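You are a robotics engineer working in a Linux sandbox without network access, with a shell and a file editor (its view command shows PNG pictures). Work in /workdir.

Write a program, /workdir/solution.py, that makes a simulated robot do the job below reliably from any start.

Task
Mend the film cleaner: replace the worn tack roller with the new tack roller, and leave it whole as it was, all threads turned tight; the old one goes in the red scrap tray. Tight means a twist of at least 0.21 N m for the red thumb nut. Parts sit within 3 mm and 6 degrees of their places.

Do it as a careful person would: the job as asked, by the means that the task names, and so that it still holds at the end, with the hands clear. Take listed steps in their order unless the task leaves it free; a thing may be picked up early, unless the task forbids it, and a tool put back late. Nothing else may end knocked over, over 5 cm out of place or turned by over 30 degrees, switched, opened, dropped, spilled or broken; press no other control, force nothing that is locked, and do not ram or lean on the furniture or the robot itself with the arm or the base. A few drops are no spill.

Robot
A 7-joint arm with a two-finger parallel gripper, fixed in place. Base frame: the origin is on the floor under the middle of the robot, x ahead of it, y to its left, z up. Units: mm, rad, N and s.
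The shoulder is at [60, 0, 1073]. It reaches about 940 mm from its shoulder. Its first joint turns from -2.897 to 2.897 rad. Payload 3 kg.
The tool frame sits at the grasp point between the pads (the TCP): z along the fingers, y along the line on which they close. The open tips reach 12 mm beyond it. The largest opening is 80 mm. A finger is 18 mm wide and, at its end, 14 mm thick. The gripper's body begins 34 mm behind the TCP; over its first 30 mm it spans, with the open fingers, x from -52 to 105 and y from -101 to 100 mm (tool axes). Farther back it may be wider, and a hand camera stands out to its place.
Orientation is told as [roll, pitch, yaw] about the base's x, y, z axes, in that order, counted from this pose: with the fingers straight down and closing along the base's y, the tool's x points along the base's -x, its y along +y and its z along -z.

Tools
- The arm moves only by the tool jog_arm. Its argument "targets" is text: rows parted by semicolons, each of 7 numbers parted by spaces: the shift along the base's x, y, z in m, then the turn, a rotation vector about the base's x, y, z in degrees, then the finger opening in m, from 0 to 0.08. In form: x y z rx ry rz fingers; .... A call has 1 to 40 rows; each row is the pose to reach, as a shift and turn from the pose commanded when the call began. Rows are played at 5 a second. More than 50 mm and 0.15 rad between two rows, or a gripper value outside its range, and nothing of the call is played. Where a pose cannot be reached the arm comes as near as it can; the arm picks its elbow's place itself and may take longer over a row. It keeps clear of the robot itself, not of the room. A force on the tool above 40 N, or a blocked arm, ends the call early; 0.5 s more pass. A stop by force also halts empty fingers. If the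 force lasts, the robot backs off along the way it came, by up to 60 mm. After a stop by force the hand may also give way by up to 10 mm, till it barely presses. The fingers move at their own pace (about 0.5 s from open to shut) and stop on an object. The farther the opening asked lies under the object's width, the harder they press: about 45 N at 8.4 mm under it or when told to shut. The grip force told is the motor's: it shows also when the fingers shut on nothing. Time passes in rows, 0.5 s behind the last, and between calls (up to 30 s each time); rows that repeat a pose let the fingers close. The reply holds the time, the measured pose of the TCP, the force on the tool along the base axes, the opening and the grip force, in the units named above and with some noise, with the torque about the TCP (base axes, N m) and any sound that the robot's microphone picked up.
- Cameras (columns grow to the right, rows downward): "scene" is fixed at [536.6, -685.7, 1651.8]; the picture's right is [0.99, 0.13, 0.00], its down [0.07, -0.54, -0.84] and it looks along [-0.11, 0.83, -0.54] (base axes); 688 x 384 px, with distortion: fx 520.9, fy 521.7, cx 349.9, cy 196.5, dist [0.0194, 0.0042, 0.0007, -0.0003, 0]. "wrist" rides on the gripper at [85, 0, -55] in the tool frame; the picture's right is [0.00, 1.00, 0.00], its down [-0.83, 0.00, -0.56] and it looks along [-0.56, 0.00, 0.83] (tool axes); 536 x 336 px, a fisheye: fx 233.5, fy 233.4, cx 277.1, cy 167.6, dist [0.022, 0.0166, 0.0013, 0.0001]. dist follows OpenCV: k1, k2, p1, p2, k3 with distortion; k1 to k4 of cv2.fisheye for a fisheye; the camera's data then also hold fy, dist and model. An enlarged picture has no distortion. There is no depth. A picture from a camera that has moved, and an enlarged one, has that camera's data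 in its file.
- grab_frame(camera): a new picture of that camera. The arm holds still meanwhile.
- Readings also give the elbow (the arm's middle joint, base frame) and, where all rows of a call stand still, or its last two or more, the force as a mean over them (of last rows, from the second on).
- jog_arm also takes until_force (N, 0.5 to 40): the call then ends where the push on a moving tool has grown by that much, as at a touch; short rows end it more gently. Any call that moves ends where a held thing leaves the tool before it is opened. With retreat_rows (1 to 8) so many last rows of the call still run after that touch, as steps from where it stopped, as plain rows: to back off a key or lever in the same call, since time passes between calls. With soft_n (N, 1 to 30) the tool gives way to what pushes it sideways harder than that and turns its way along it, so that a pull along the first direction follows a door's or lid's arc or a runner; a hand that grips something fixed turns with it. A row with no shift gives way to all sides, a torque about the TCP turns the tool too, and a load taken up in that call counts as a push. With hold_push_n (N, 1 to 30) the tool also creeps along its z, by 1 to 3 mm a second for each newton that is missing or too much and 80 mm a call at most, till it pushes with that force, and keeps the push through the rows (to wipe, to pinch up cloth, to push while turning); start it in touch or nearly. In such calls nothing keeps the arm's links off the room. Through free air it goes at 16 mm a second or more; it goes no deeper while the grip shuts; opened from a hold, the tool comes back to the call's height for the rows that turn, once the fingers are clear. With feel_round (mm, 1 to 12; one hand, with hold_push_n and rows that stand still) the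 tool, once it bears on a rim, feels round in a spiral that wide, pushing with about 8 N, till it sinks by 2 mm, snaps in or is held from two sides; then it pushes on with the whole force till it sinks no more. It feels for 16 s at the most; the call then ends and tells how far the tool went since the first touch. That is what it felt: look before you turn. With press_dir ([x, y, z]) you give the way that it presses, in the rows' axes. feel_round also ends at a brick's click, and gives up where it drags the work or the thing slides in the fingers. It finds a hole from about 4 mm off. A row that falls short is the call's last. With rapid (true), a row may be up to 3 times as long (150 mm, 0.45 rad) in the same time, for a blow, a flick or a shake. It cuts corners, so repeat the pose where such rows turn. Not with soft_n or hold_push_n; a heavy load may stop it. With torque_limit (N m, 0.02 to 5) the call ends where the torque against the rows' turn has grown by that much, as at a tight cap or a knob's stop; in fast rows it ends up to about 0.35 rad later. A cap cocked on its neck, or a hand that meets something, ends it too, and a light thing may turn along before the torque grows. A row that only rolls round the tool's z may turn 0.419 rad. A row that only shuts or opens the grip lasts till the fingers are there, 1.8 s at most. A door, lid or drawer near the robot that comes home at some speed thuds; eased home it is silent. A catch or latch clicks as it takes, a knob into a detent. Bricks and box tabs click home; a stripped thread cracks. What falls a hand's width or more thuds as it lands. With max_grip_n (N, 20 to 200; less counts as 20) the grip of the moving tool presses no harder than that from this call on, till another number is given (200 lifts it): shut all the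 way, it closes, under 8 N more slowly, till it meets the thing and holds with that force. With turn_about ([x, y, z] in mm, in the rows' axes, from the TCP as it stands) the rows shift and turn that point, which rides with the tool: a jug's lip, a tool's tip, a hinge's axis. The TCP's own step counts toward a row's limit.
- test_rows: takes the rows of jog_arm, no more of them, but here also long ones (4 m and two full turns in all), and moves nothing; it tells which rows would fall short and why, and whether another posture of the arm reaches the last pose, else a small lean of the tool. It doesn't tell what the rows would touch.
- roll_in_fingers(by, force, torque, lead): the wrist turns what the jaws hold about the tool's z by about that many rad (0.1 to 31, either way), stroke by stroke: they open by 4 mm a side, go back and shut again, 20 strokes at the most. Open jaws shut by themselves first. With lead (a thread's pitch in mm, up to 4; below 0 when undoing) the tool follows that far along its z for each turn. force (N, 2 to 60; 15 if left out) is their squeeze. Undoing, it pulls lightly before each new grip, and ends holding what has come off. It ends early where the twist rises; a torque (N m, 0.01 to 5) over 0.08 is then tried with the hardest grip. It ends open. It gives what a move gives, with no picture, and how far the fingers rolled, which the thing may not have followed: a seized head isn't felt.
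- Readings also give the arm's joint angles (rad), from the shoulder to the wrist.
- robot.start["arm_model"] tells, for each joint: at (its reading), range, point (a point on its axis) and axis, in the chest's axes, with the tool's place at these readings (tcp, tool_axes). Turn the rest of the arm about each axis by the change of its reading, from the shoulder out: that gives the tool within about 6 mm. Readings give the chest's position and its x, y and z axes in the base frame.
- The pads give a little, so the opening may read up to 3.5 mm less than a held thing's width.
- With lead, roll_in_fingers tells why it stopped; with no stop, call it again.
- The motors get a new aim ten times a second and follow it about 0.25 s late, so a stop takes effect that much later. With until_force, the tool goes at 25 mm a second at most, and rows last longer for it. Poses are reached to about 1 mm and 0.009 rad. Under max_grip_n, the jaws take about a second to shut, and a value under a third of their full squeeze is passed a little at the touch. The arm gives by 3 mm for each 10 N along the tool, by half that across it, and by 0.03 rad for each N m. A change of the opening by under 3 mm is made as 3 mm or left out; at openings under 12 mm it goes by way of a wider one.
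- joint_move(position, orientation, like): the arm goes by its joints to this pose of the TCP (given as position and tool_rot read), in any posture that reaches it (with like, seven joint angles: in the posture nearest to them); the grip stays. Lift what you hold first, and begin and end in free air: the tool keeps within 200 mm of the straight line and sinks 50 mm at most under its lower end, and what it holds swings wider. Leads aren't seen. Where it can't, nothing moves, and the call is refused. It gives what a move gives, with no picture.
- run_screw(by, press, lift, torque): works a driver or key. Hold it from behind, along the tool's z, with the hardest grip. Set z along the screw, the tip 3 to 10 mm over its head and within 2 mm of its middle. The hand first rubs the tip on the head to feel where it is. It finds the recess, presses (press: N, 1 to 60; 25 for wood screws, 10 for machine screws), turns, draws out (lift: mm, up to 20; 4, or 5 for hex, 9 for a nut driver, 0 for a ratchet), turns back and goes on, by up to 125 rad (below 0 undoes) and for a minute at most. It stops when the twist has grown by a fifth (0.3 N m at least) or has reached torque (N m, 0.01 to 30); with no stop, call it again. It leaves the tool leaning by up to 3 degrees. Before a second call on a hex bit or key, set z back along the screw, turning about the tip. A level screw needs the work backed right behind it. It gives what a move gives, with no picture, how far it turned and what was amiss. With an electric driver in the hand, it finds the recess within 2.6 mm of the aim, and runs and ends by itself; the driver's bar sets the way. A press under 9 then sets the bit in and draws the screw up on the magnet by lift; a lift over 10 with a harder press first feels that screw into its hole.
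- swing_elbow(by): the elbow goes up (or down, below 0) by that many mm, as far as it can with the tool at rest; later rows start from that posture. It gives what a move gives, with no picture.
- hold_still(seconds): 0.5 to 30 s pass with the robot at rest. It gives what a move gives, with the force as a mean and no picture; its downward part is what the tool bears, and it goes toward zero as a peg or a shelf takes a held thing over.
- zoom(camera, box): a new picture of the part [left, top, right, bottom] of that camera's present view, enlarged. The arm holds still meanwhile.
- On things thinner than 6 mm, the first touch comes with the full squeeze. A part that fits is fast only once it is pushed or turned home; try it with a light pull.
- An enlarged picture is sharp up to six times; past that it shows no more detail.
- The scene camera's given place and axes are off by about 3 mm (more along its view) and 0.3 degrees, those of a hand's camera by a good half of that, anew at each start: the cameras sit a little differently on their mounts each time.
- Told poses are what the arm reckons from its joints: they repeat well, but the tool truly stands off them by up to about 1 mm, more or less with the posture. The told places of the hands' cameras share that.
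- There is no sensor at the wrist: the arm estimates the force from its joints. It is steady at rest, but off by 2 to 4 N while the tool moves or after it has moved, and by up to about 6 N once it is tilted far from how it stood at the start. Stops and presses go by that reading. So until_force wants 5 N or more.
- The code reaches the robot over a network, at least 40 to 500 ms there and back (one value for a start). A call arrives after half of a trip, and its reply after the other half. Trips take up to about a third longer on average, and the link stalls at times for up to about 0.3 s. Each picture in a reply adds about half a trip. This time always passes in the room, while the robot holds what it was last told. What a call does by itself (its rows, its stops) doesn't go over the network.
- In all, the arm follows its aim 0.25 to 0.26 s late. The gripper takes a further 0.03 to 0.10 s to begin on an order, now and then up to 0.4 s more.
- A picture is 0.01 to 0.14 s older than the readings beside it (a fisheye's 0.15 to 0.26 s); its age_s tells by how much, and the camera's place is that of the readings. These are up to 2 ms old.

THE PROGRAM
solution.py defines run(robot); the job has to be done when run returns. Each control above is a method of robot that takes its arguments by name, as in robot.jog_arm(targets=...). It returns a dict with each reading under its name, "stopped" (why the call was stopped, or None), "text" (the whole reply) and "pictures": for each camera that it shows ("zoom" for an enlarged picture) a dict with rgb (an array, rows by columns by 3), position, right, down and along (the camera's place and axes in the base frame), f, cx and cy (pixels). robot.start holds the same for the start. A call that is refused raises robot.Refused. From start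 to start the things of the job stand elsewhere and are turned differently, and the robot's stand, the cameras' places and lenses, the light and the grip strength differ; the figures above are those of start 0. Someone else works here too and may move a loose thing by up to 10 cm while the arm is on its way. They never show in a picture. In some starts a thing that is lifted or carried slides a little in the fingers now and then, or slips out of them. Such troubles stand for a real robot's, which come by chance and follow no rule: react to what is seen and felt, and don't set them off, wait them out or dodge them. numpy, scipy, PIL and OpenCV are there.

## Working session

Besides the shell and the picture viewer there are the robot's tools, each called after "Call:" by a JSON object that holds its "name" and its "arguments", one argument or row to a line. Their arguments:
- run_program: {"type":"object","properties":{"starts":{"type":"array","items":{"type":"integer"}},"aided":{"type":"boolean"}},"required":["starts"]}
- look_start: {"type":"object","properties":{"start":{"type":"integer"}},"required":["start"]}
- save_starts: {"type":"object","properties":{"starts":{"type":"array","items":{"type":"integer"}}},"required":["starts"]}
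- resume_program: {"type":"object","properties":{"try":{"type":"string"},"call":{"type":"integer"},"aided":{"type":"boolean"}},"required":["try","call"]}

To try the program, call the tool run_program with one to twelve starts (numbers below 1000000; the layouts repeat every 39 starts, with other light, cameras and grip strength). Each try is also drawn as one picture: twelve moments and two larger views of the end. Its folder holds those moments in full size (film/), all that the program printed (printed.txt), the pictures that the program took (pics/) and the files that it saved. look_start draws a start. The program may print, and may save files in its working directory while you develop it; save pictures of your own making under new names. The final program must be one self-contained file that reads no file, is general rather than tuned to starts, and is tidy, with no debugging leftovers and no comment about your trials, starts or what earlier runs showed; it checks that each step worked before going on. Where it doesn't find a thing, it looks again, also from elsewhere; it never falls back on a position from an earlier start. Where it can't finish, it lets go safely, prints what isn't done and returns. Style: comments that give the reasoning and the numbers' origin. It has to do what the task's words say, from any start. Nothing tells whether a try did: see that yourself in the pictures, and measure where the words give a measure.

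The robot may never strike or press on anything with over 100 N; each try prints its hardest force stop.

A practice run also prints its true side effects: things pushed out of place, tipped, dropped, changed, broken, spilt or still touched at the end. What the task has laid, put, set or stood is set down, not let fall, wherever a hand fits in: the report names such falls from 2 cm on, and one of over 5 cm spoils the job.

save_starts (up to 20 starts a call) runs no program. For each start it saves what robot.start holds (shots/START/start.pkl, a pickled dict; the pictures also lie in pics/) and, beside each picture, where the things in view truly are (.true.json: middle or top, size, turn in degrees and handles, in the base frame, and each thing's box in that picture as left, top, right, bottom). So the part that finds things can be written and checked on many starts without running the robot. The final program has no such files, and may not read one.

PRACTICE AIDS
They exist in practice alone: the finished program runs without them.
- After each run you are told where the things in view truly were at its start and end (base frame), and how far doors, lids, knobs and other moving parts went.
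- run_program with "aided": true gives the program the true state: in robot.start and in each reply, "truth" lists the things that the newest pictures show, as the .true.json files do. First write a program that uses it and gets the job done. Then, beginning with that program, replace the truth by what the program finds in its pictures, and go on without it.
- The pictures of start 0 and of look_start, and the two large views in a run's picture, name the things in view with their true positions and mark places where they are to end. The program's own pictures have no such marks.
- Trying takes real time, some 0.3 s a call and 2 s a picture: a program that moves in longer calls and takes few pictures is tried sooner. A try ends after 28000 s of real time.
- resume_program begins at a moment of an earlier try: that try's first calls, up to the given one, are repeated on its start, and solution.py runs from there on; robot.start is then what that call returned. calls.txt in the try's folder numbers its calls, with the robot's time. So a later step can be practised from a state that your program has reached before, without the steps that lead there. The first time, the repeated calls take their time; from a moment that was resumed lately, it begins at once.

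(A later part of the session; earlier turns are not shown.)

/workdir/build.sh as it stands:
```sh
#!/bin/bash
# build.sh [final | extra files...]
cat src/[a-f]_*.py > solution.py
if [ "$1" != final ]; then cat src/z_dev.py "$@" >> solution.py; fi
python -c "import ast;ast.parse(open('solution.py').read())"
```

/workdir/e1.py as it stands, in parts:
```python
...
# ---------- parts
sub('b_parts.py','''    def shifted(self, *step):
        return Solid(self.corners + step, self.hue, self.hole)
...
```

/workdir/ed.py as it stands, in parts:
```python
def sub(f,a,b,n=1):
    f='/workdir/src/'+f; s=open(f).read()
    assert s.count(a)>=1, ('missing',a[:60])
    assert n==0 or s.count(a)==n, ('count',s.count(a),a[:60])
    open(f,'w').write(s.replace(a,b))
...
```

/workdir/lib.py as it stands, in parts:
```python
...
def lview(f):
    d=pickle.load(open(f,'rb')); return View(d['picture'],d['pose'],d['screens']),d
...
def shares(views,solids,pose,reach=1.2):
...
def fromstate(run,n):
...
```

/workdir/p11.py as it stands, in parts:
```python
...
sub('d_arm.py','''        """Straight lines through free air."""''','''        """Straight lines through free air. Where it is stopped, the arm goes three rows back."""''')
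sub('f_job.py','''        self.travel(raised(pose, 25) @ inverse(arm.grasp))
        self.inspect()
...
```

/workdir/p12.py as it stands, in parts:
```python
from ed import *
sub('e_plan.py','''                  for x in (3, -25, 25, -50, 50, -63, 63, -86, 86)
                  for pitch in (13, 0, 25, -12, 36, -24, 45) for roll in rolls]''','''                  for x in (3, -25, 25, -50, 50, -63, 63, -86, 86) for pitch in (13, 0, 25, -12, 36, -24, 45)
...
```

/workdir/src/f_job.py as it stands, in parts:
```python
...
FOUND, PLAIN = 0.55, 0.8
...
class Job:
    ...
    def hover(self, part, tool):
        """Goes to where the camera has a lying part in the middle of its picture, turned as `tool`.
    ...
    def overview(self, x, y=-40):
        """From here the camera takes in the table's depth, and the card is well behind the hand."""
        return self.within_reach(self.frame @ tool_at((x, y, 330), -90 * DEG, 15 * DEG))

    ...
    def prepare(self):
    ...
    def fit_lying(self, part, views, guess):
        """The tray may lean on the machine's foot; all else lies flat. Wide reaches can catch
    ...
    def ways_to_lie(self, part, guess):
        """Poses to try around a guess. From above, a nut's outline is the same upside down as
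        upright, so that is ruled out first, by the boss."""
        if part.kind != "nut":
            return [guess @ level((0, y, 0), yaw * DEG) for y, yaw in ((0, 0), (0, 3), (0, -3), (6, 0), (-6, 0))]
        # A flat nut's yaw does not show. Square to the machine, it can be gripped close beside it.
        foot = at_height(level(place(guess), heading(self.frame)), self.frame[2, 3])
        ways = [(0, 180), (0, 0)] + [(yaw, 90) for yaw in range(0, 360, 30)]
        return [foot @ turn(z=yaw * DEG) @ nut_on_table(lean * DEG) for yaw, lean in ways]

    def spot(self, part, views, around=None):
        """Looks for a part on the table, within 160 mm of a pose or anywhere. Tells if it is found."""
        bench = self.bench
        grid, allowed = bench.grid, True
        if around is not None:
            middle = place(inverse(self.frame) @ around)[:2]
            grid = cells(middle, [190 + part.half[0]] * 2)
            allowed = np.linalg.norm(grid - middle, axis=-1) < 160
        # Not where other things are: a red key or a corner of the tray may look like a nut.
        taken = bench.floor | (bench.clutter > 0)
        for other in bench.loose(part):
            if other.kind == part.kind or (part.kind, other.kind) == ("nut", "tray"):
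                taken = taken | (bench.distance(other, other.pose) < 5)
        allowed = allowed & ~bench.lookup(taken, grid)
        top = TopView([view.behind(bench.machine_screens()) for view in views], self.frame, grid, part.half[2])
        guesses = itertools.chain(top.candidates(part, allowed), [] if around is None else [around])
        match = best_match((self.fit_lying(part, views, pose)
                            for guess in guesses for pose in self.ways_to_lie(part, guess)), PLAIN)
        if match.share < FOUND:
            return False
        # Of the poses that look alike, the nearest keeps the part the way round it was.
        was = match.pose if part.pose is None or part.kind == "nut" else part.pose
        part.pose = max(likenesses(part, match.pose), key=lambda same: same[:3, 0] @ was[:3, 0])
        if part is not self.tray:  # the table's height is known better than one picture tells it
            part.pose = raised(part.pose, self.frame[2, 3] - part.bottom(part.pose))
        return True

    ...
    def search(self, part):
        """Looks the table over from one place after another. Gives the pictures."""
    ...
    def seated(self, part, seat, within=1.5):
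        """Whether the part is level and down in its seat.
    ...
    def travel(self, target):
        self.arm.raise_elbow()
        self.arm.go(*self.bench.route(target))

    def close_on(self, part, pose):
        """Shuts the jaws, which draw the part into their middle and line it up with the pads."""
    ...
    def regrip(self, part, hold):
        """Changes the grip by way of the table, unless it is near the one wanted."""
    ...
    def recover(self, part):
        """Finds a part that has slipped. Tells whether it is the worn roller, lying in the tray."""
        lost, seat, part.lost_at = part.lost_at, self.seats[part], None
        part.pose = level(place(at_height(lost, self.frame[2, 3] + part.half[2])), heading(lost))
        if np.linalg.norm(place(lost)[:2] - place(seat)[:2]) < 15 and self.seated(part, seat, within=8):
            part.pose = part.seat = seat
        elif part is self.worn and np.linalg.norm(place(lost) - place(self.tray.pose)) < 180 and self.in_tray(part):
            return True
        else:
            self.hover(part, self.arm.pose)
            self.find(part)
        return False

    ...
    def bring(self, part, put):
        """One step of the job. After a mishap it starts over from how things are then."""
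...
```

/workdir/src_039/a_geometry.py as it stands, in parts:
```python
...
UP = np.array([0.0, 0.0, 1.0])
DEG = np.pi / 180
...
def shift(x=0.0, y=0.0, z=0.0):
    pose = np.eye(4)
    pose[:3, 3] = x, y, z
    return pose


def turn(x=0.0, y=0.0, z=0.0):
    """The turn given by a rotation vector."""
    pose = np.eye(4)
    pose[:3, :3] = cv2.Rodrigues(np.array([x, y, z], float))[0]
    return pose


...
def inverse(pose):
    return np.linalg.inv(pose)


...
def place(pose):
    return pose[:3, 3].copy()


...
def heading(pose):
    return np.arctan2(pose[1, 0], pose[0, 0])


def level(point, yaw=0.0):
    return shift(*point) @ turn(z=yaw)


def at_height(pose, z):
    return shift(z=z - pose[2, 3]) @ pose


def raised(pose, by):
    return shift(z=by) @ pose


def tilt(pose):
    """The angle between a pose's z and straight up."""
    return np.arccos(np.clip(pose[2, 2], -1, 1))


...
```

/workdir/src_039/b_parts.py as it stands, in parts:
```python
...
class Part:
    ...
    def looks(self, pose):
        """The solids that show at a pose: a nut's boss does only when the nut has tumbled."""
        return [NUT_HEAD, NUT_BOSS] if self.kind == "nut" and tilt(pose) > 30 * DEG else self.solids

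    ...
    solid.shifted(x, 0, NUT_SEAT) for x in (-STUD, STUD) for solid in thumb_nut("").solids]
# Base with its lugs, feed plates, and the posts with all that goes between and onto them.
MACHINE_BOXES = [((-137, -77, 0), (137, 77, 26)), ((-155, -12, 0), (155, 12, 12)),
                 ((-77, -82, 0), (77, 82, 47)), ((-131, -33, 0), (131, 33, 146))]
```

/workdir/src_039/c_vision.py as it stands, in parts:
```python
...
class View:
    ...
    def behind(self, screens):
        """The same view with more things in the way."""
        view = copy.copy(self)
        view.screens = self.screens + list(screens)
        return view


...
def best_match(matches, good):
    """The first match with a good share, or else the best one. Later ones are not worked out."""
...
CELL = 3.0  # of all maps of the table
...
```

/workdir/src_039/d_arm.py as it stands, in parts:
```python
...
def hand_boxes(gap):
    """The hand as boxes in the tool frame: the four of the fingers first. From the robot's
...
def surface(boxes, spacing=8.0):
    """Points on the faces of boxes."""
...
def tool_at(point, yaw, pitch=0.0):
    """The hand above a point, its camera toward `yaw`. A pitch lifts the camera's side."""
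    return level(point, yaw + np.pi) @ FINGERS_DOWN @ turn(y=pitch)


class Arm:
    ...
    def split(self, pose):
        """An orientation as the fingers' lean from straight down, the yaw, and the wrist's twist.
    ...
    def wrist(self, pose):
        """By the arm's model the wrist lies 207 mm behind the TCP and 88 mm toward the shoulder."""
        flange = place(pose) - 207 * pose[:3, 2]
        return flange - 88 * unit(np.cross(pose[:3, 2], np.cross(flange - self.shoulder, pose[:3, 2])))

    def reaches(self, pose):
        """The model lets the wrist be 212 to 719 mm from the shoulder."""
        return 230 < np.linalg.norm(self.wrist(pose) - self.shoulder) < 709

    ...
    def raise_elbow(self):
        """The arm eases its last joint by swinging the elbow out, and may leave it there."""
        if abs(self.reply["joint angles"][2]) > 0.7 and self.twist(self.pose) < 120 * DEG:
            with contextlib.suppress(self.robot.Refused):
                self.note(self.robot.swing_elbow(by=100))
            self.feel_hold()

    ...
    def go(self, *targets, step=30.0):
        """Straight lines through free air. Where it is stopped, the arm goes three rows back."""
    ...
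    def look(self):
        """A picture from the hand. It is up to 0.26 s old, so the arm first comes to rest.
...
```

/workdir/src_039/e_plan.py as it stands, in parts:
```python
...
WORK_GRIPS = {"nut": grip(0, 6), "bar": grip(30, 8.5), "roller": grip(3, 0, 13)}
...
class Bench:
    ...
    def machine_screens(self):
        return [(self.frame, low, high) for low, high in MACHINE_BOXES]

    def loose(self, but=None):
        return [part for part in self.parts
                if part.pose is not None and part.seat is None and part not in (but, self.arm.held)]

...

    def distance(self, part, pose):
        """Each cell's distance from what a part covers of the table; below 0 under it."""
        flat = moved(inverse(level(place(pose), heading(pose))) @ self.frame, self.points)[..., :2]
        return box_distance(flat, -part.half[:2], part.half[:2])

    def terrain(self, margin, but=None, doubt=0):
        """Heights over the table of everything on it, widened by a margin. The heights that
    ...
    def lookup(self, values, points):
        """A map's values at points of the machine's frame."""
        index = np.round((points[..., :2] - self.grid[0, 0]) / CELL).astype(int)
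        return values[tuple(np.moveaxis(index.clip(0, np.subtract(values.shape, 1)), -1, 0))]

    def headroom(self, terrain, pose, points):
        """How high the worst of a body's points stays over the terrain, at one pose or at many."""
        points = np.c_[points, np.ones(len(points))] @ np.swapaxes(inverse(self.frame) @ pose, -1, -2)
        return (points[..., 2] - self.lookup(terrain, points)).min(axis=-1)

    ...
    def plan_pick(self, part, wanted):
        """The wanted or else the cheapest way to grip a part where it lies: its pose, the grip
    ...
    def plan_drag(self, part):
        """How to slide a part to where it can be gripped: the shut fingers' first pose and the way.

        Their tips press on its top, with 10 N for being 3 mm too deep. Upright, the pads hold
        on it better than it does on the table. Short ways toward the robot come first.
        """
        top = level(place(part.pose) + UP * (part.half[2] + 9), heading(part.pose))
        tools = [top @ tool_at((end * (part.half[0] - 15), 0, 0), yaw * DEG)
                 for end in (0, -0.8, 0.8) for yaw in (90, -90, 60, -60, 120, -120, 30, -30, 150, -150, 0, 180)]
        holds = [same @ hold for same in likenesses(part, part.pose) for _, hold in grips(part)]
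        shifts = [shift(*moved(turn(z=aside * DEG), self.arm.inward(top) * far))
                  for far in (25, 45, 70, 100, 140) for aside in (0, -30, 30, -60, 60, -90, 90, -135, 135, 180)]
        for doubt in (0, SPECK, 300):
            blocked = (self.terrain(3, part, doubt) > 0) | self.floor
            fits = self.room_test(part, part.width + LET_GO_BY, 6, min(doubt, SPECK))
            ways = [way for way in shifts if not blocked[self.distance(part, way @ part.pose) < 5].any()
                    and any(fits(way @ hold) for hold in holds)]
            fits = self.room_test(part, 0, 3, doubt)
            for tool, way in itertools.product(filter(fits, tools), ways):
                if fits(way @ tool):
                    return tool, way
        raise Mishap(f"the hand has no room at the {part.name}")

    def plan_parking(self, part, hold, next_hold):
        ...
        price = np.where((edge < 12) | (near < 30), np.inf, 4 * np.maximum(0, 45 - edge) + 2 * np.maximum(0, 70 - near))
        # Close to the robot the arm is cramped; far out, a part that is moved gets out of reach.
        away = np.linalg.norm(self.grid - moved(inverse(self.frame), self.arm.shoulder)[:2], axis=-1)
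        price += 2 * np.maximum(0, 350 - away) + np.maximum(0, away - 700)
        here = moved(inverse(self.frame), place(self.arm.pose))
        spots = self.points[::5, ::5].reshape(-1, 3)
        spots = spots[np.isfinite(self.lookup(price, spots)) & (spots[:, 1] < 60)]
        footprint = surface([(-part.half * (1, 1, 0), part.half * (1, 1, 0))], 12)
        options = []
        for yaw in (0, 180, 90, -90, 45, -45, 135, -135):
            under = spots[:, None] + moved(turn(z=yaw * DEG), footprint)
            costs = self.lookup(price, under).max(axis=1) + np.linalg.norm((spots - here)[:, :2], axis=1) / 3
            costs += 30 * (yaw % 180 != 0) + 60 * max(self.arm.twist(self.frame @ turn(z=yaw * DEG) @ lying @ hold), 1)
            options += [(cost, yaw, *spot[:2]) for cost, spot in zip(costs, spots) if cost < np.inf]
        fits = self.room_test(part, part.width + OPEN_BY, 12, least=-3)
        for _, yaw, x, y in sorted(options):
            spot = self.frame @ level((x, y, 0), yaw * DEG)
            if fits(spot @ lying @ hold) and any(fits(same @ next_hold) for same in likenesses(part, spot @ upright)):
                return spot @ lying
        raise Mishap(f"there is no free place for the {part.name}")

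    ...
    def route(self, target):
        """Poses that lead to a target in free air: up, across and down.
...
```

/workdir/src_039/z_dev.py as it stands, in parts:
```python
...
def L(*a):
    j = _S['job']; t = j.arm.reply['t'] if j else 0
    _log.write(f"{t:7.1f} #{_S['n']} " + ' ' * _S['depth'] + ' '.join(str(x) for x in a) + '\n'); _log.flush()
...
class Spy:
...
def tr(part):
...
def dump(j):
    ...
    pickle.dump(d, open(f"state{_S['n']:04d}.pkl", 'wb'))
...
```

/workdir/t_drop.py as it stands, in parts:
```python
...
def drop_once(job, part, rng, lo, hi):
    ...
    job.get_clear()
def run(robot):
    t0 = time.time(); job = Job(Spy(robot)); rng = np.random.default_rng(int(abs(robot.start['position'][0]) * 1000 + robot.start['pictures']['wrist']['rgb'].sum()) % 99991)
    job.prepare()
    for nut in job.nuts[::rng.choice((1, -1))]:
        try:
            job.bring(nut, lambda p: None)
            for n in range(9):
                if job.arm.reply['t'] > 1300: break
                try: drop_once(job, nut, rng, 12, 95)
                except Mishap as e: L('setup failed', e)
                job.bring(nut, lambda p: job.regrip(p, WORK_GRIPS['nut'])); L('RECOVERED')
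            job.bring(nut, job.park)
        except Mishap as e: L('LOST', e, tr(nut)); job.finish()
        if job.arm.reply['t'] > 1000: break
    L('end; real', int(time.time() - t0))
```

```bash
cd /workdir && cat > n3.py <<'E'
from lib import *
import multiprocessing as mp
cases=[]
for run in sorted(glob.glob('runs/041_*')):
    seen=set(); st=sorted(int(f[-8:-4]) for f in glob.glob(run+'/state*.pkl'))
    for l in open(run+'/log.txt'):
        m=re.search(r'#(\d+) +spot (\w+) thumb nut True \((\S+) (\S+) (\S+)\|r(\S+) p(\S+) y(\S+)\)',l)
        if not m or not os.path.exists(f'{run}/v{int(m[1]):04d}.pkl'): continue
        p=tuple(map(float,m.groups()[2:5])); k=(round(p[0]/20),round(p[1]/20))
        if k in seen: continue
        seen.add(k); cases.append((run,max(s for s in st if s<=int(m[1])),int(m[1]),m[2],p))
def one(c):
    run,s,n,side,p=c; j=fromstate(run,s); nut=j.nuts[side=='right']; nut.seat=None; v,d=lview(f'{run}/v{n:04d}.pkl'); b=j.bench
    g=j.frame@level(p); r=best_match((j.fit_lying(nut,[v],q) for q in j.ways_to_lie(nut,g)),0.95)
    dist=ndimage.distance_transform_edt(~b.open_table)*CELL
    if r.pose is None: return run[-3:],n,p,None
    return run[-3:],n,p,round(r.share,2),round(r.overall,2),round(tilt(r.pose)/DEG),shares([v.behind(b.machine_screens())],nut.looks(r.pose),r.pose)[0],'open',round(float(b.lookup(dist,np.array(p)))),'cl',b.lookup(b.clutter,np.array(p)).round()
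with mp.Pool(2) as P:
    for r in P.map(one,cases): print(*r)
E
time OMP_NUM_THREADS=1 python n3.py
```

```text
423 56 (-323.1, 260.2, 14.6) 0.9 0.9 90 ['65/72/72', '0/0/0'] open 46 cl 22.0
423 59 (-222.5, 288.6, 14.6) 0.76 0.76 90 ['26/32/33', '0/0/0'] open 151 cl 30.0
423 62 (-203.2, 244.5, 14.6) 0.53 0.53 90 ['39/59/72', '0/0/0'] open 147 cl 38.0
423 94 (-210.6, 239.6, 14.6) 0.55 0.55 90 ['32/43/62', '0/0/0'] open 141 cl 22.0
423 208 (-220.9, 290.8, 14.6) 0.79 0.79 90 ['29/41/41', '0/0/0'] open 152 cl 22.0
423 286 (-230.0, 286.0, 14.6) 0.78 0.78 180 ['28/36/36', '0/0/0'] open 142 cl 47.0
424 53 (-243.7, -27.2, 8.5) 0.94 0.96 180 ['67/72/72', '72/72/72'] open 0 cl 0.0
424 107 (218.5, 88.3, 8.5) 0.62 0.57 0 ['9/60/67', '34/70/72'] open 21 cl 0.0
425 62 (217.1, 87.7, 8.5) 0.58 0.56 0 ['10/60/72', '33/67/72'] open 21 cl 0.0
425 71 (128.6, 253.4, 8.5) 0.76 0.77 180 ['12/65/65', '13/63/72'] open 3 cl 0.0
425 143 (162.6, -114.5, 8.5) 1.0 1.0 0 ['72/72/72', '72/72/72'] open 0 cl 0.0
425 160 (145.7, -129.2, 8.5) 1.0 1.0 180 ['72/72/72', '72/72/72'] open 0 cl 0.0
425 181 (172.7, -153.3, 8.5) 1.0 1.0 0 ['72/72/72', '72/72/72'] open 0 cl 0.0
425 198 (166.7, -44.3, 8.5) 1.0 1.0 180 ['72/72/72', '72/72/72'] open 0 cl 0.0
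426 58 (217.0, 85.4, 8.5) 0.57 0.53 0 ['14/61/72', '31/68/72'] open 117 cl 0.0
426 127 (-599.8, 401.8, 14.6) 0.98 0.98 90 ['52/52/52', '0/0/0'] open 81 cl 0.0
427 59 (179.8, 134.6, 8.5) 0.71 0.67 0 ['13/65/72', '38/72/72'] open 42 cl 0.0
427 66 (170.7, 129.2, 14.6) 0.65 0.65 90 ['27/31/44', '0/0/0'] open 33 cl 0.0
427 69 (167.3, 132.7, 8.5) 0.61 0.57 0 ['6/40/55', '37/66/72'] open 30 cl 0.0
427 114 (219.6, 131.1, 8.5) 0.59 0.58 0 ['13/62/72', '39/72/72'] open 22 cl 0.0
427 120 (221.6, 129.9, 8.5) 0.56 0.58 0 ['17/63/72', '31/70/72'] open 23 cl 0.0
427 126 (191.9, 133.3, 8.5) 0.57 0.58 0 ['12/67/72', '40/71/72'] open 40 cl 0.0
427 149 (168.7, 126.3, 8.5) 0.56 0.56 0 ['30/37/53', '40/65/72'] open 30 cl 0.0
428 59 (336.8, 88.0, 8.5) 0.53 0.56 0 ['20/62/72', '27/71/72'] open 18 cl 0.0
428 62 (400.0, 33.7, 14.6) 0.47 0.47 90 ['12/21/34', '0/0/0'] open 58 cl 0.0
428 65 (417.2, 45.5, 14.6) 0.75 0.75 90 ['11/15/17', '0/0/0'] open 38 cl 0.0
428 71 (214.4, 87.0, 8.5) 0.66 0.6 0 ['7/56/61', '33/68/72'] open 19 cl 0.0
428 80 (223.9, 280.1, 14.6) 0.8 0.77 0 ['38/64/64', '52/72/72'] open 0 cl 0.0
428 161 (414.6, 81.7, 8.5) 0.49 0.49 0 ['9/52/72', '36/72/72'] open 13 cl 0.0
428 228 (395.7, -8.1, 14.6) 0.58 0.58 90 ['38/47/61', '0/0/0'] open 24 cl 0.0
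428 240 (384.7, 93.4, 14.6) 0.6 0.56 0 ['10/45/53', '34/68/72'] open 12 cl 0.0
428 345 (344.5, 91.4, 8.5) 0.52 0.52 0 ['6/38/53', '34/70/72'] open 15 cl 0.0
429 54 (230.2, -203.7, 8.5) 1.0 1.0 180 ['72/72/72', '72/72/72'] open 0 cl 0.0
429 75 (251.0, -192.1, 8.5) 1.0 1.0 0 ['72/72/72', '72/72/72'] open 0 cl 0.0
429 92 (214.2, -156.9, 8.5) 0.99 0.99 0 ['70/72/72', '72/72/72'] open 0 cl 0.0
429 109 (158.6, -54.7, 8.5) 1.0 1.0 0 ['59/61/61', '72/72/72'] open 0 cl 0.0
429 149 (179.4, -134.7, 8.5) 1.0 1.0 0 ['70/72/72', '72/72/72'] open 0 cl 0.0
429 167 (184.3, -57.7, 8.5) 1.0 1.0 180 ['72/72/72', '72/72/72'] open 0 cl 0.0
429 178 (179.5, -79.2, 8.5) 1.0 1.0 180 ['72/72/72', '72/72/72'] open 0 cl 0.0
429 195 (151.0, -152.6, 8.5) 1.0 1.0 0 ['71/72/72', '72/72/72'] open 0 cl 0.0
429 204 (130.3, -218.3, 8.5) 1.0 1.0 0 ['72/72/72', '72/72/72'] open 0 cl 0.0
429 221 (350.3, -53.4, 8.5) 0.92 0.94 180 ['72/72/72', '62/72/72'] open 0 cl 0.0
429 224 (349.0, -54.0, 8.5) 1.0 1.0 180 ['72/72/72', '72/72/72'] open 0 cl 0.0
429 242 (308.6, -153.3, 8.5) 0.69 0.64 0 ['51/72/72', '38/72/72'] open 0 cl 0.0
429 245 (310.9, -152.8, 8.5) 0.86 0.72 0 ['72/72/72', '35/72/72'] open 0 cl 0.0
429 263 (215.9, 88.9, 8.5) 0.62 0.59 0 ['12/58/65', '39/72/72'] open 126 cl 0.0
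429 281 (216.4, 91.7, 8.5) 0.58 0.69 0 ['10/44/67', '34/72/72'] open 129 cl 0.0
429 333 (-291.0, -80.5, 8.5) 0.72 0.8 180 ['54/54/56', '42/65/67'] open 0 cl 0.0
429 355 (-258.5, -90.9, 8.5) 1.0 1.0 0 ['72/72/72', '72/72/72'] open 0 cl 0.0
429 373 (-294.8, -69.1, 8.5) 0.86 0.91 180 ['72/72/72', '58/72/72'] open 0 cl 0.0
429 394 (-244.0, -91.4, 8.5) 0.61 0.69 0 ['22/72/72', '55/72/72'] open 0 cl 0.0
429 460 (-235.9, -89.5, 8.5) 0.57 0.72 0 ['31/72/72', '66/72/72'] open 0 cl 0.0
430 57 (215.7, 86.2, 8.5) 0.63 0.58 0 ['8/56/63', '29/68/72'] open 129 cl 0.0
430 84 (-125.2, 338.8, 8.5) 1.0 1.0 90 ['72/72/72', '0/0/0'] open 135 cl 0.0
430 132 (413.5, -9.8, 8.5) 0.58 0.58 0 ['9/48/72', '32/72/72'] open 16 cl 0.0
real	0m46.285s
user	1m28.036s
sys	0m0.439s
```

```bash
cd /workdir && python - <<'E'
from ed import *
# machine boxes: the nuts stand higher than the bar only at the studs
sub('b_parts.py','''# Base with its lugs, feed plates, and the posts with all that goes between and onto them.
MACHINE_BOXES = [((-137, -77, 0), (137, 77, 26)), ((-155, -12, 0), (155, 12, 12)),
                 ((-77, -82, 0), (77, 82, 47)), ((-131, -33, 0), (131, 33, 146))]
''','''# Base with its lugs, feed plates, the posts with the rollers and the bar, and the two nuts.
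MACHINE_BOXES = [((-137, -77, 0), (137, 77, 26)), ((-155, -12, 0), (155, 12, 12)),
                 ((-77, -82, 0), (77, 82, 47)), ((-131, -33, 0), (131, 33, 129)),
                 ((-128, -16, 0), (-96, 16, 146)), ((96, -16, 0), (128, 16, 146))]
''')
sub('e_plan.py','''        tools = [top @ tool_at((end * (part.half[0] - 15), 0, 0), yaw * DEG)
                 for end in (0, -0.8, 0.8) for yaw in (90, -90, 60, -60, 120, -120, 30, -30, 150, -150, 0, 180)]
''','''        tools = [top @ tool_at((end * (part.half[0] - 15), 0, 0), yaw * DEG) @ shift(x=aside)
                 for aside in (0, 7, -7) for end in (0, -0.8, 0.8)
                 for yaw in (90, -90, 60, -60, 120, -120, 30, -30, 150, -150, 0, 180)]
''')
sub('e_plan.py','''            costs += 30 * (yaw % 180 != 0) + 60 * max(self.arm.twist(self.frame @ turn(z=yaw * DEG) @ lying @ hold), 1)
''','''            # Turning the wrist is slow, and all that while the part would hang high over the table.
            twist = self.arm.split(self.frame @ turn(z=yaw * DEG) @ lying @ hold)[2]
            costs += 30 * (yaw % 180 != 0) + 60 * max(abs(twist), 1) + 100 * turning * abs(twist - twist_now)
''')
sub('e_plan.py','''        options = []
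        for yaw in (0, 180, 90''','''        options, twist_now, turning = [], self.arm.split(self.arm.pose)[2], part.kind == "nut"
        for yaw in (0, 180, 90''')
sub('f_job.py','''        self.arm.raise_elbow()
        self.arm.go(*self.bench.route(target))
''','''        self.arm.raise_elbow()
        self.arm.go(*self.bench.route(target))
        self.arm.raise_elbow()
''')
sub('f_job.py','''        ways = [(0, 180), (0, 0)] + [(yaw, 90) for yaw in range(0, 360, 30)]
''','''        # It can also rest on its rim, or at 42 degrees on its rim and its boss.
        ways = [(0, 180), (0, 0)] + [(yaw, lean) for lean in (90, 42) for yaw in range(0, 360, 30)]
''')
sub('f_job.py','''        # Not where other things are: a red key or a corner of the tray may look like a nut.
        taken = bench.floor | (bench.clutter > 0)
        for other in bench.loose(part):
            if other.kind == part.kind or (part.kind, other.kind) == ("nut", "tray"):
                taken = taken | (bench.distance(other, other.pose) < 5)
        allowed = allowed & ~bench.lookup(taken, grid)
''','''        allowed = allowed & ~bench.lookup(bench.taken(part), grid)
''')
sub('f_job.py','''        if match.share < FOUND:
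            return False
        # Of the poses''','''        if match.share < (PLAIN if part.kind == "nut" else FOUND):  # any red corner is half a nut
            return False
        # Of the poses''')
sub('e_plan.py','''    def distance(self, part, pose):''','''    def taken(self, part):
        """The cells in which a part is not looked for, because other things there may look like it.

        A red key, a corner of the tray or a drawing on the card may look like a nut.
        """
        taken = self.floor | (self.clutter > 0)
        if part.kind == "nut":
            taken |= ndimage.distance_transform_edt(~self.open_table) * CELL > 40
        for other in self.loose(part):
            if other.kind == part.kind or (part.kind, other.kind) == ("nut", "tray"):
                taken |= self.distance(other, other.pose) < 5
        return taken

    def distance(self, part, pose):''')
sub('f_job.py','''        if np.linalg.norm(place(lost)[:2] - place(seat)[:2]) < 15 and self.seated(part, seat, within=8):
''','''        # The loss is felt up to a second late. A nut may have come to rest on its thread's start.
        rest = raised(seat, 4 * (part.kind == "nut"))
        if np.linalg.norm(place(lost)[:2] - place(seat)[:2]) < 50 and self.seated(part, rest, within=8):
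''')
E
cat > n4.py <<'E'
from lib import *
import time
for run,n,side in (('runs/041_start424',53,0),('runs/041_start425',198,1),('runs/040_start419',55,0),('runs/041_start429',394,0),('runs/041_start429',460,0),('runs/041_start429',242,1),('runs/041_start429',333,0)):
    st=sorted(int(f[-8:-4]) for f in glob.glob(run+'/state*.pkl')); j=fromstate(run,max(s for s in st if s<=n)); b=j.bench; a=j.arm; nut=j.nuts[side]; nut.seat=None; a.held=None
    v,d=lview(f'{run}/v{n:04d}.pkl'); a.pose=d['tool']; t=time.time()
    nut.pose=at_height(level(place(d['tool'])),j.frame[2,3]+8.5)
    r=j.spot(nut,[v],nut.pose); m=inverse(j.frame)@nut.pose; print(run,r,place(m),tilt(m)/DEG,round(time.time()-t,1),end=' ')
    p=b.plan_pick(nut,WORK_GRIPS['nut'])
    if p: print('pick',(inverse(j.frame)@p[0]@p[1])[:3,2],p[2])
    else:
        try: tool,way=b.plan_drag(nut); print('drag',place(inverse(j.frame)@tool),j.frame[:3,:3].T@place(way),round(time.time()-t,1))
        except Mishap as e: print(e,round(time.time()-t,1))
E
python n4.py
```

```text
runs/041_start424 True [-243.65  -27.16    8.5 ] 180.0 0.1 drag [-237.87  -31.11   26.  ] [ 10.37 -22.75   0.  ] 2.1
runs/041_start425 True [166.67 -44.29   8.5 ] 180.0 0.1 the hand has no room at the right thumb nut 4.9
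runs/040_start419 True [-156.21  -57.78    8.5 ] 180.0 0.1 pick [ 0.71 -0.02 -0.71] 39.2
runs/041_start429 True [-248.99  -91.67   12.34] 41.99941574265069 2.9 pick [-0.26 -0.   -0.97] 51.2
runs/041_start429 True [-239.83  -89.98   12.34] 42.17424918053543 2.7 pick [-0.25 -0.07 -0.96] 51.2
runs/041_start429 True [ 314.2  -151.3    12.35] 43.22880467194344 4.0 pick [-0.04  0.11 -0.99] 51.2
runs/041_start429 True [-296.86  -81.14   12.34] 42.01972352745973 2.9 pick [-0.47 -0.03 -0.88] 51.2
```

```bash
cd /workdir && cat > n5.py <<'E'
from lib import *
run,n,side='runs/041_start425',198,1
st=sorted(int(f[-8:-4]) for f in glob.glob(run+'/state*.pkl')); j=fromstate(run,max(s for s in st if s<=n)); b=j.bench; a=j.arm; nut=j.nuts[side]; nut.seat=None; a.held=None
v,d=lview(f'{run}/v{n:04d}.pkl'); a.pose=d['tool']; nut.pose=at_height(level(place(d['tool'])),j.frame[2,3]+8.5); j.spot(nut,[v],nut.pose)
print(place(inverse(j.frame)@j.tray.pose))
terr=b.terrain(3,nut,300); wide=b.terrain(30,nut,300)
top = level(place(nut.pose) + UP * 17.5, heading(j.frame))
for yaw in range(0,360,30):
  for aside in (0,7,-7):
    t=top@tool_at((0,0,0),yaw*DEG)@shift(x=aside)
    hr=[round(b.headroom(terr,t,surface([bx]))) for bx in hand_boxes(0)]
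    if min(hr)>-20: print(yaw,aside,a.reaches(t),round(a.twist(t)/DEG),hr,round(b.headroom(wide,shift(*a.wrist(t)),[(0,0,0)])))
E
python n5.py
```

```text
[291.48  28.74  16.34]
```

```bash
cd /workdir && python - <<'E'
s=open('t_drop.py').read()
i=s.index('def run(robot)')
open('t_drop2.py','w').write(s[:i]+'''def run(robot):
    t0 = time.time(); job = Job(Spy(robot)); rng = np.random.default_rng(int(abs(robot.start['position'][0]) * 1000 + robot.start['pictures']['wrist']['rgb'].sum()) % 99991)
    job.prepare()
    for nut in job.nuts: job.bring(nut, job.park)
    order = [job.bar, job.white]
    if rng.random() < 0.5: job.bring(order.pop(0), job.park)
    part = order[0]
    try:
        job.bring(part, lambda p: None)
        for n in range(9):
            if job.arm.reply['t'] > 1300: break
            try: drop_once(job, part, rng, 15, 80)
            except Mishap as e: L('setup failed', e)
            dump(job)
            if part.lost_at is not None:
                job.travel(job.overview(0, -60)); job.arm.look(); L('LANDED', tr(part))
                job.hover(part, job.arm.pose); job.arm.look()
                T = [t for t in _S['truth'][max(_S['truth'])] if t['name'].startswith('yellow' if part is job.bar else 'white')]
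                if T and T[0]['centre'][2] > 740 + part.half[2] + 3: L('LOST'); break
            job.bring(part, lambda p: job.regrip(p, WORK_GRIPS[p.kind])); L('RECOVERED')
    except Mishap as e: L('LOST', e, tr(part))
    L('end; real', int(time.time() - t0))
''')
E
./build.sh t_drop2.py && echo ok
```

```text
ok
```

Call:
{"name": "run_program", "arguments": {
  "starts": [431,432,433,434,435,436,437,438,439,440],
  "aided": true
}}

```text
start 431: the program ran to its end; ended at 588 s after 104 calls; force stops 0; side effects: none; picture: runs/042_start431/film.png
truly, at the start (base frame, mm): new tack roller middle [318.0, 797.0, 758.0], turned -128.0 degrees; white adhesive roll middle [506.0, 598.0, 837.0], turned -45.0 degrees; yellow bridge bar middle [506.0, 598.0, 862.0], turned -45.0 degrees; red thumb nut middle [426.0, 677.0, 877.0], turned -45.0 degrees; red thumb nut middle [585.0, 518.0, 877.0], turned -45.0 degrees; worn tack roller middle [506.0, 598.0, 801.0], turned -45.0 degrees; red scrap tray top [732.0, 414.0, 744.0], turned -45.0 degrees; red scrap tray middle [732.0, 414.0, 755.0], turned -45.0 degrees
truly, at the end (base frame, mm): new tack roller middle [318.0, 797.0, 758.0], turned -128.0 degrees; white adhesive roll middle [506.0, 598.0, 837.0], turned -45.0 degrees; yellow bridge bar middle [506.0, 598.0, 862.0], turned -45.0 degrees; red thumb nut middle [283.0, 607.0, 749.0], turned 63.0 degrees; red thumb nut middle [570.0, 365.0, 749.0], turned 90.0 degrees; worn tack roller middle [506.0, 598.0, 801.0], turned -45.0 degrees; red scrap tray top [732.0, 414.0, 744.0], turned -45.0 degrees; leaflet middle [689.0, 824.0, 873.0], turned -44.0 degrees; red scrap tray middle [732.0, 414.0, 755.0], turned -45.0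 degrees

start 432: the program ran to its end; ended at 621 s after 117 calls; force stops 0; side effects: none; picture: runs/042_start432/film.png
truly, at the start (base frame, mm): new tack roller middle [297.0, 751.0, 758.0], turned -50.0 degrees; white adhesive roll middle [470.0, 491.0, 837.0], turned -45.0 degrees; yellow bridge bar middle [470.0, 491.0, 862.0], turned -45.0 degrees; red thumb nut middle [391.0, 571.0, 877.0], turned -45.0 degrees; red thumb nut middle [549.0, 412.0, 877.0], turned -45.0 degrees; worn tack roller middle [470.0, 491.0, 801.0], turned -45.0 degrees; red scrap tray top [697.0, 308.0, 744.0], turned -45.0 degrees
truly, at the end (base frame, mm): new tack roller middle [297.0, 751.0, 758.0], turned -50.0 degrees; white adhesive roll middle [467.0, 493.0, 855.0], turned -44.0 degrees; yellow bridge bar middle [311.0, 417.0, 746.0], turned -45.0 degrees; red thumb nut middle [226.0, 629.0, 749.0], turned 119.0 degrees; red thumb nut middle [492.0, 279.0, 749.0], turned -90.0 degrees; worn tack roller middle [470.0, 491.0, 801.0], turned -45.0 degrees; red scrap tray top [697.0, 308.0, 744.0], turned -45.0 degrees; leaflet middle [587.0, 772.0, 873.0], turned -58.0 degrees; red scrap tray middle [697.0, 308.0, 755.0], turned -45.0 degrees

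start 433: the program ran to its end; ended at 938 s after 257 calls; force stops 0; side effects: none; picture: runs/042_start433/film.png
truly, at the start (base frame, mm): new tack roller middle [364.0, 534.0, 758.0], turned -89.0 degrees; white adhesive roll middle [576.0, 456.0, 837.0], turned -45.0 degrees; yellow bridge bar middle [576.0, 456.0, 862.0], turned -45.0 degrees; red thumb nut middle [497.0, 535.0, 877.0], turned -45.0 degrees; red thumb nut middle [655.0, 377.0, 877.0], turned -45.0 degrees; worn tack roller middle [576.0, 456.0, 801.0], turned -45.0 degrees; red scrap tray top [803.0, 272.0, 744.0], turned -45.0 degrees
truly, at the end (base frame, mm):

start 434: the program ran to its end; ended at 575 s after 104 calls; force stops 0; side effects: none; picture: runs/042_start434/film.png
truly, at the start (base frame, mm): new tack roller middle [889.0, 235.0, 758.0], turned 13.0 degrees; white adhesive roll middle [730.0, 15.0, 837.0], turned -90.0 degrees; yellow bridge bar middle [730.0, 15.0, 862.0], turned -90.0 degrees; red thumb nut middle [730.0, 127.0, 877.0], turned -90.0 degrees; red thumb nut middle [730.0, -97.0, 877.0], turned -90.0 degrees; worn tack roller middle [730.0, 15.0, 801.0], turned -90.0 degrees; red scrap tray top [760.0, -275.0, 744.0], turned -90.0 degrees
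truly, at the end (base frame, mm): new tack roller middle [889.0, 235.0, 758.0], turned 13.0 degrees; white adhesive roll middle [730.0, 15.0, 837.0], turned -90.0 degrees; yellow bridge bar middle [701.0, 30.0, 862.0], turned -90.0 degrees; red thumb nut middle [624.0, 241.0, 749.0], turned 36.0 degrees; red thumb nut middle [564.0, -90.0, 749.0], turned 45.0 degrees; red scrap tray top [760.0, -275.0, 744.0], turned -90.0 degrees; leaflet middle [1034.0, -38.0, 873.0], turned -87.0 degrees; red scrap tray middle [760.0, -275.0, 755.0], turned -90.0 degrees

start 435: the program ran to its end; ended at 662 s after 143 calls; force stops 0; side effects: none; picture: runs/042_start435/film.png
truly, at the start (base frame, mm): new tack roller middle [263.0, 770.0, 758.0], turned -75.0 degrees; white adhesive roll middle [506.0, 527.0, 837.0], turned -45.0 degrees; yellow bridge bar middle [506.0, 527.0, 862.0], turned -45.0 degrees; red thumb nut middle [426.0, 606.0, 877.0], turned -45.0 degrees; red thumb nut middle [585.0, 448.0, 877.0], turned -45.0 degrees; worn tack roller middle [506.0, 527.0, 801.0], turned -45.0 degrees; red scrap tray top [732.0, 343.0, 744.0], turned -45.0 degrees
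truly, at the end (base frame, mm): new tack roller middle [263.0, 770.0, 758.0], turned -75.0 degrees; white adhesive roll middle [506.0, 527.0, 837.0], turned -45.0 degrees; yellow bridge bar middle [417.0, 436.0, 760.0], turned -46.0 degrees; red thumb nut middle [272.0, 569.0, 749.0], turned 82.0 degrees; red thumb nut middle [526.0, 313.0, 749.0], turned 90.0 degrees; worn tack roller middle [506.0, 527.0, 801.0], turned -45.0 degrees; red scrap tray top [732.0, 343.0, 744.0], turned -45.0 degrees; red scrap tray middle [732.0, 343.0, 755.0], turned -45.0 degrees

start 436: the program ran to its end; ended at 608 s after 124 calls; force stops 0; side effects: none; picture: runs/042_start436/film.png
truly, at the start (base frame, mm): new tack roller middle [340.0, 808.0, 758.0], turned -167.0 degrees; white adhesive roll middle [541.0, 491.0, 837.0], turned -45.0 degrees; yellow bridge bar middle [541.0, 491.0, 862.0], turned -45.0 degrees; red thumb nut middle [462.0, 571.0, 877.0], turned -45.0 degrees; red thumb nut middle [620.0, 412.0, 877.0], turned -45.0 degrees; worn tack roller middle [541.0, 491.0, 801.0], turned -45.0 degrees; red scrap tray top [767.0, 308.0, 744.0], turned -45.0 degrees
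truly, at the end (base frame, mm): new tack roller middle [340.0, 808.0, 758.0], turned -167.0 degrees; white adhesive roll middle [547.0, 485.0, 855.0], turned -45.0 degrees; yellow bridge bar middle [329.0, 429.0, 746.0], turned -44.0 degrees; red thumb nut middle [308.0, 576.0, 749.0], turned 85.0 degrees; red thumb nut middle [499.0, 301.0, 749.0], turned 90.0 degrees; worn tack roller middle [541.0, 491.0, 801.0], turned -45.0 degrees; red scrap tray top [767.0, 308.0, 744.0], turned -45.0 degrees; leaflet middle [724.0, 725.0, 873.0], turned -34.0 degrees; red scrap tray middle [767.0, 308.0, 755.0], turned -45.0 degrees

start 437: the program ran to its end; ended at 541 s after 96 calls; force stops 0; side effects: none; picture: runs/042_start437/film.png
truly, at the start (base frame, mm): new tack roller middle [293.0, 495.0, 758.0], turned -77.0 degrees; white adhesive roll middle [576.0, 385.0, 837.0], turned -45.0 degrees; yellow bridge bar middle [576.0, 385.0, 862.0], turned -45.0 degrees; red thumb nut middle [497.0, 465.0, 877.0], turned -45.0 degrees; red thumb nut middle [655.0, 306.0, 877.0], turned -45.0 degrees; worn tack roller middle [576.0, 385.0, 801.0], turned -45.0 degrees; red scrap tray top [803.0, 202.0, 744.0], turned -45.0 degrees
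truly, at the end (base frame, mm): new tack roller middle [293.0, 495.0, 758.0], turned -77.0 degrees; white adhesive roll middle [576.0, 385.0, 837.0], turned -45.0 degrees; yellow bridge bar middle [576.0, 386.0, 862.0], turned -45.0 degrees; red thumb nut middle [395.0, 331.0, 749.0], turned 90.0 degrees; red thumb nut middle [480.0, 247.0, 749.0], turned 110.0 degrees; worn tack roller middle [576.0, 385.0, 801.0], turned -45.0 degrees; red scrap tray top [803.0, 202.0, 744.0], turned -45.0 degrees; leaflet middle [710.0, 612.0, 873.0], turned -56.0 degrees; red scrap tray middle [803.0, 202.0, 755.0], turned -45.0 degrees

start 438: the program ran to its end; ended at 580 s after 119 calls; force stops 0; side effects: none; picture: runs/042_start438/film.png
truly, at the start (base frame, mm): new tack roller middle [369.0, 769.0, 758.0], turned -156.0 degrees; white adhesive roll middle [506.0, 456.0, 837.0], turned -45.0 degrees; yellow bridge bar middle [506.0, 456.0, 862.0], turned -45.0 degrees; red thumb nut middle [426.0, 535.0, 877.0], turned -45.0 degrees; red thumb nut middle [585.0, 377.0, 877.0], turned -45.0 degrees; worn tack roller middle [506.0, 456.0, 801.0], turned -45.0 degrees; red scrap tray top [732.0, 272.0, 744.0], turned -45.0 degrees
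truly, at the end (base frame, mm): new tack roller middle [369.0, 769.0, 758.0], turned -156.0 degrees; white adhesive roll middle [505.0, 456.0, 837.0], turned -45.0 degrees; yellow bridge bar middle [293.0, 393.0, 746.0], turned -45.0 degrees; red thumb nut middle [282.0, 550.0, 749.0], turned -91.0 degrees; red thumb nut middle [464.0, 265.0, 749.0], turned 89.0 degrees; worn tack roller middle [506.0, 456.0, 801.0], turned -45.0 degrees; red scrap tray top [732.0, 272.0, 744.0], turned -45.0 degrees; leaflet middle [673.0, 608.0, 873.0], turned -39.0 degrees; red scrap tray middle [732.0, 272.0, 755.0], turned -45.0 degrees

start 439: the program ran to its end; ended at 913 s after 256 calls; force stops 0; side effects: none; picture: runs/042_start439/film.png
truly, at the start (base frame, mm): new tack roller middle [322.0, 656.0, 758.0], turned -116.0 degrees; white adhesive roll middle [506.0, 527.0, 837.0], turned -45.0 degrees; yellow bridge bar middle [506.0, 527.0, 862.0], turned -45.0 degrees; red thumb nut middle [426.0, 606.0, 877.0], turned -45.0 degrees; red thumb nut middle [585.0, 448.0, 877.0], turned -45.0 degrees; worn tack roller middle [506.0, 527.0, 801.0], turned -45.0 degrees; red scrap tray top [732.0, 343.0, 744.0], turned -45.0 degrees
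truly, at the end (base frame, mm): new tack roller middle [322.0, 656.0, 758.0], turned -116.0 degrees; white adhesive roll middle [494.0, 530.0, 874.0], turned -45.0 degrees; yellow bridge bar middle [431.0, 305.0, 746.0], turned -45.0 degrees; red thumb nut middle [318.0, 465.0, 749.0], turned 69.0 degrees; red thumb nut middle [527.0, 315.0, 749.0], turned 90.0 degrees; worn tack roller middle [506.0, 527.0, 801.0], turned -45.0 degrees; red scrap tray top [732.0, 343.0, 744.0], turned -45.0 degrees

start 440: the program ran to its end; ended at 1077 s after 316 calls; force stops 0; side effects: fc nut on the floor; fc bridge is still touched; fc bridge was dropped, not set down; picture: runs/042_start440/film.png
truly, at the start (base frame, mm): new tack roller middle [287.0, 669.0, 758.0], turned 163.0 degrees; white adhesive roll middle [541.0, 562.0, 837.0], turned -45.0 degrees; yellow bridge bar middle [541.0, 562.0, 862.0], turned -45.0 degrees; red thumb nut middle [462.0, 641.0, 877.0], turned -45.0 degrees; red thumb nut middle [620.0, 483.0, 877.0], turned -45.0 degrees; worn tack roller middle [541.0, 562.0, 801.0], turned -45.0 degrees; red scrap tray top [767.0, 378.0, 744.0], turned -45.0 degrees
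truly, at the end (base frame, mm): new tack roller middle [287.0, 669.0, 758.0], turned 163.0 degrees; white adhesive roll middle [541.0, 562.0, 837.0], turned -45.0 degrees; yellow bridge bar middle [542.0, 561.0, 895.0], turned -45.0 degrees; red thumb nut middle [605.0, 330.0, 749.0], turned 90.0 degrees; worn tack roller middle [541.0, 562.0, 801.0], turned -45.0 degrees; red scrap tray top [767.0, 378.0, 744.0], turned -45.0 degrees; leaflet middle [731.0, 780.0, 873.0], turned -54.0 degrees; red scrap tray middle [767.0, 378.0, 755.0], turned -45.0 degrees
```

```bash
cd /workdir && for f in runs/042_*/log.txt; do echo $f | cut -d/ -f2; grep -E "DROP|LANDED|LOST|RECOVERED|!!|left the tool" $f | sed -E 's/ +/ /g; s/\|r[^)]*\)/)/g; s/\[.heard.*//' | cut -c1-110 | uniq | head -14 | sed 's/^/   /'; done; grep -E "route|swing" runs/042_start431/log.txt | head -14 | cut -c1-150
```

```text
042_start431
    572.9 #97 DROP bridge bar 17 (30.8 0.6 180.6) to (30.0 -195.0 6.0)
    581.8 #101 LANDED ['T(0 0 122 y-0 t0)']
    587.0 #104 LOST
042_start432
    607.0 #110 DROP white adhesive roll 25 (-26.4 -14.2 183.6) to (-360.0 -180.0 18.0)
    615.8 #114 LANDED ['T(-3 -1 116 y1 t12)']
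    620.9 #117 LOST
042_start433
    588.5 #108 DROP white adhesive roll 60 (-58.9 -30.7 182.8) to (-360.0 -180.0 18.0)
    596.9 #112 LANDED ['T(-21 -138 20 y-0 t90)']
    675.6 #150 RECOVERED
    687.7 #153 DROP white adhesive roll 49 (-58.3 -30.7 183.5) to (-360.0 -180.0 18.0)
    696.0 #157 LANDED ['T(-24 -141 20 y180 t0)']
    787.3 #197 RECOVERED
    799.3 #200 DROP white adhesive roll 56 (-58.9 -30.7 185.0) to (-360.0 -180.0 18.0)
    807.4 #204 LANDED ['T(-23 -126 20 y186 t90)']
    910.1 #247 RECOVERED
    921.9 #250 DROP white adhesive roll 34 (-40.1 -21.8 184.2) to (-360.0 -180.0 18.0)
    930.1 #254 LANDED ['T(1 -1 169 y180 t90)']
    937.3 #257 LOST
042_start434
    561.6 #97 DROP bridge bar 52 (-9.6 -72.4 180.9) to (-105.0 -195.0 6.0)
    569.9 #101 LANDED ['T(-15 -29 122 y-0 t0)']
    574.8 #104 LOST
042_start435
    596.2 #111 DROP bridge bar 47 (25.7 -57.9 180.1) to (-15.0 -195.0 6.0)
    604.7 #115 LANDED ['T(-21 -178 6 y-9 t180)']
    636.7 #132 RECOVERED
    646.4 #135 DROP bridge bar 73 (23.4 -83.9 180.5) to (-15.0 -195.0 6.0)
    656.6 #140 LANDED ['T(2 -127 20 y-1 t90)']
    661.7 #143 LOST
042_start436
    594.1 #117 DROP white adhesive roll 31 (40.2 -15.6 182.7) to (285.0 -120.0 18.0)
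    602.6 #121 LANDED ['T(9 -0 115 y-0 t13)']
    607.3 #124 LOST
042_start437
    528.2 #89 DROP bridge bar 27 (28.7 0.5 181.2) to (255.0 -165.0 6.0)
    536.2 #93 LANDED ['T(0 -0 123 y-0 t0)']
    540.5 #96 LOST
042_start438
    567.2 #112 DROP white adhesive roll 20 (24.0 -8.6 183.9) to (285.0 -120.0 18.0)
    575.2 #116 LANDED ['T(0 -0 98 y-0 t0)']
    579.4 #119 LOST
042_start439
    594.1 #113 DROP white adhesive roll 34 (-41.8 -25.7 181.9) to (-330.0 -195.0 18.0)
    602.7 #117 LANDED ['T(-8 -133 18 y2 t90)']
    674.2 #154 RECOVERED
    686.3 #157 DROP white adhesive roll 50 (-58.2 -36.7 184.3) to (-330.0 -195.0 18.0)
    694.8 #161 LANDED ['T(-34 -143 18 y-2 t90)']
    777.2 #201 RECOVERED
    789.3 #204 DROP white adhesive roll 65 (-59.3 -36.9 184.1) to (-330.0 -195.0 18.0)
    797.9 #208 LANDED ['T(-31 -146 18 y176 t90)']
    885.5 #246 RECOVERED
    897.2 #249 DROP white adhesive roll 23 (-25.3 -16.8 184.4) to (-330.0 -195.0 18.0)
    905.7 #253 LANDED ['T(-10 -6 134 y-0 t90)']
    912.8 #256 LOST
042_start440
    572.9 #87 DROP bridge bar 55 (52.4 -48.6 180.8) to (90.0 -195.0 6.0)
    581.9 #91 LANDED ['T(5 -178 6 y-10 t0)']
    618.6 #110 RECOVERED
    628.5 #113 DROP bridge bar 62 (51.7 -48.8 180.8) to (90.0 -195.0 6.0)
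    637.2 #117 LANDED ['T(9 -181 6 y8 t0)']
    673.2 #134 RECOVERED
    682.3 #137 DROP bridge bar 23 (29.9 0.1 180.8) to (90.0 -195.0 6.0)
    691.1 #141 LANDED ['T(9 -181 6 y8 t0)']
    732.8 #163 RECOVERED
    740.1 #166 DROP bridge bar 54 (52.9 -48.4 180.3) to (90.0 -195.0 6.0)
    748.9 #170 LANDED ['T(9 -181 6 y8 t0)']
    782.5 #186 RECOVERED
    792.4 #189 DROP bridge bar 70 (51.5 -48.8 181.3) to (90.0 -195.0 6.0)
    801.2 #193 LANDED ['T(9 -181 6 y8 t0)']
   71.0 #37  route 3 182 (-112.0 -0.0 182.5|r0.0 p0.0 y-28.5)
  284.0 #50  route 3 181 (-165.0 -150.2 39.9|r0.0 p0.0 y90.0)
  301.0 #57  route 3 60 (-165.0 -150.0 175.0|r-0.0 p-20.0 y90.0)
  305.0 #60  route 3 178 (112.0 0.0 182.5|r0.0 p0.0 y-45.4)
  517.0 #70  route 3 181 (210.0 -120.0 39.9|r0.1 p0.0 y90.0)
  533.9 #77  route 3 60 (210.0 -120.0 175.0|r0.0 p-20.0 y89.9)
  538.1 #80  route 3 175 (30.0 -0.0 174.5|r0.0 p0.0 y-0.0)
  566.6 #94 route 3 181 (30.4 -0.0 164.5|r0.1 p-0.1 y-0.0)
  568.7 #95 route 3 181 (60.4 -195.0 39.5|r0.1 p-0.1 y-0.0)
  574.8 #98 route 3 201 (0.0 -60.0 330.0|r0.0 p-15.0 y-90.0)
  581.8 #101 route 3 175 (5.8 -39.6 175.0|r0.0 p-20.0 y-89.9)
```

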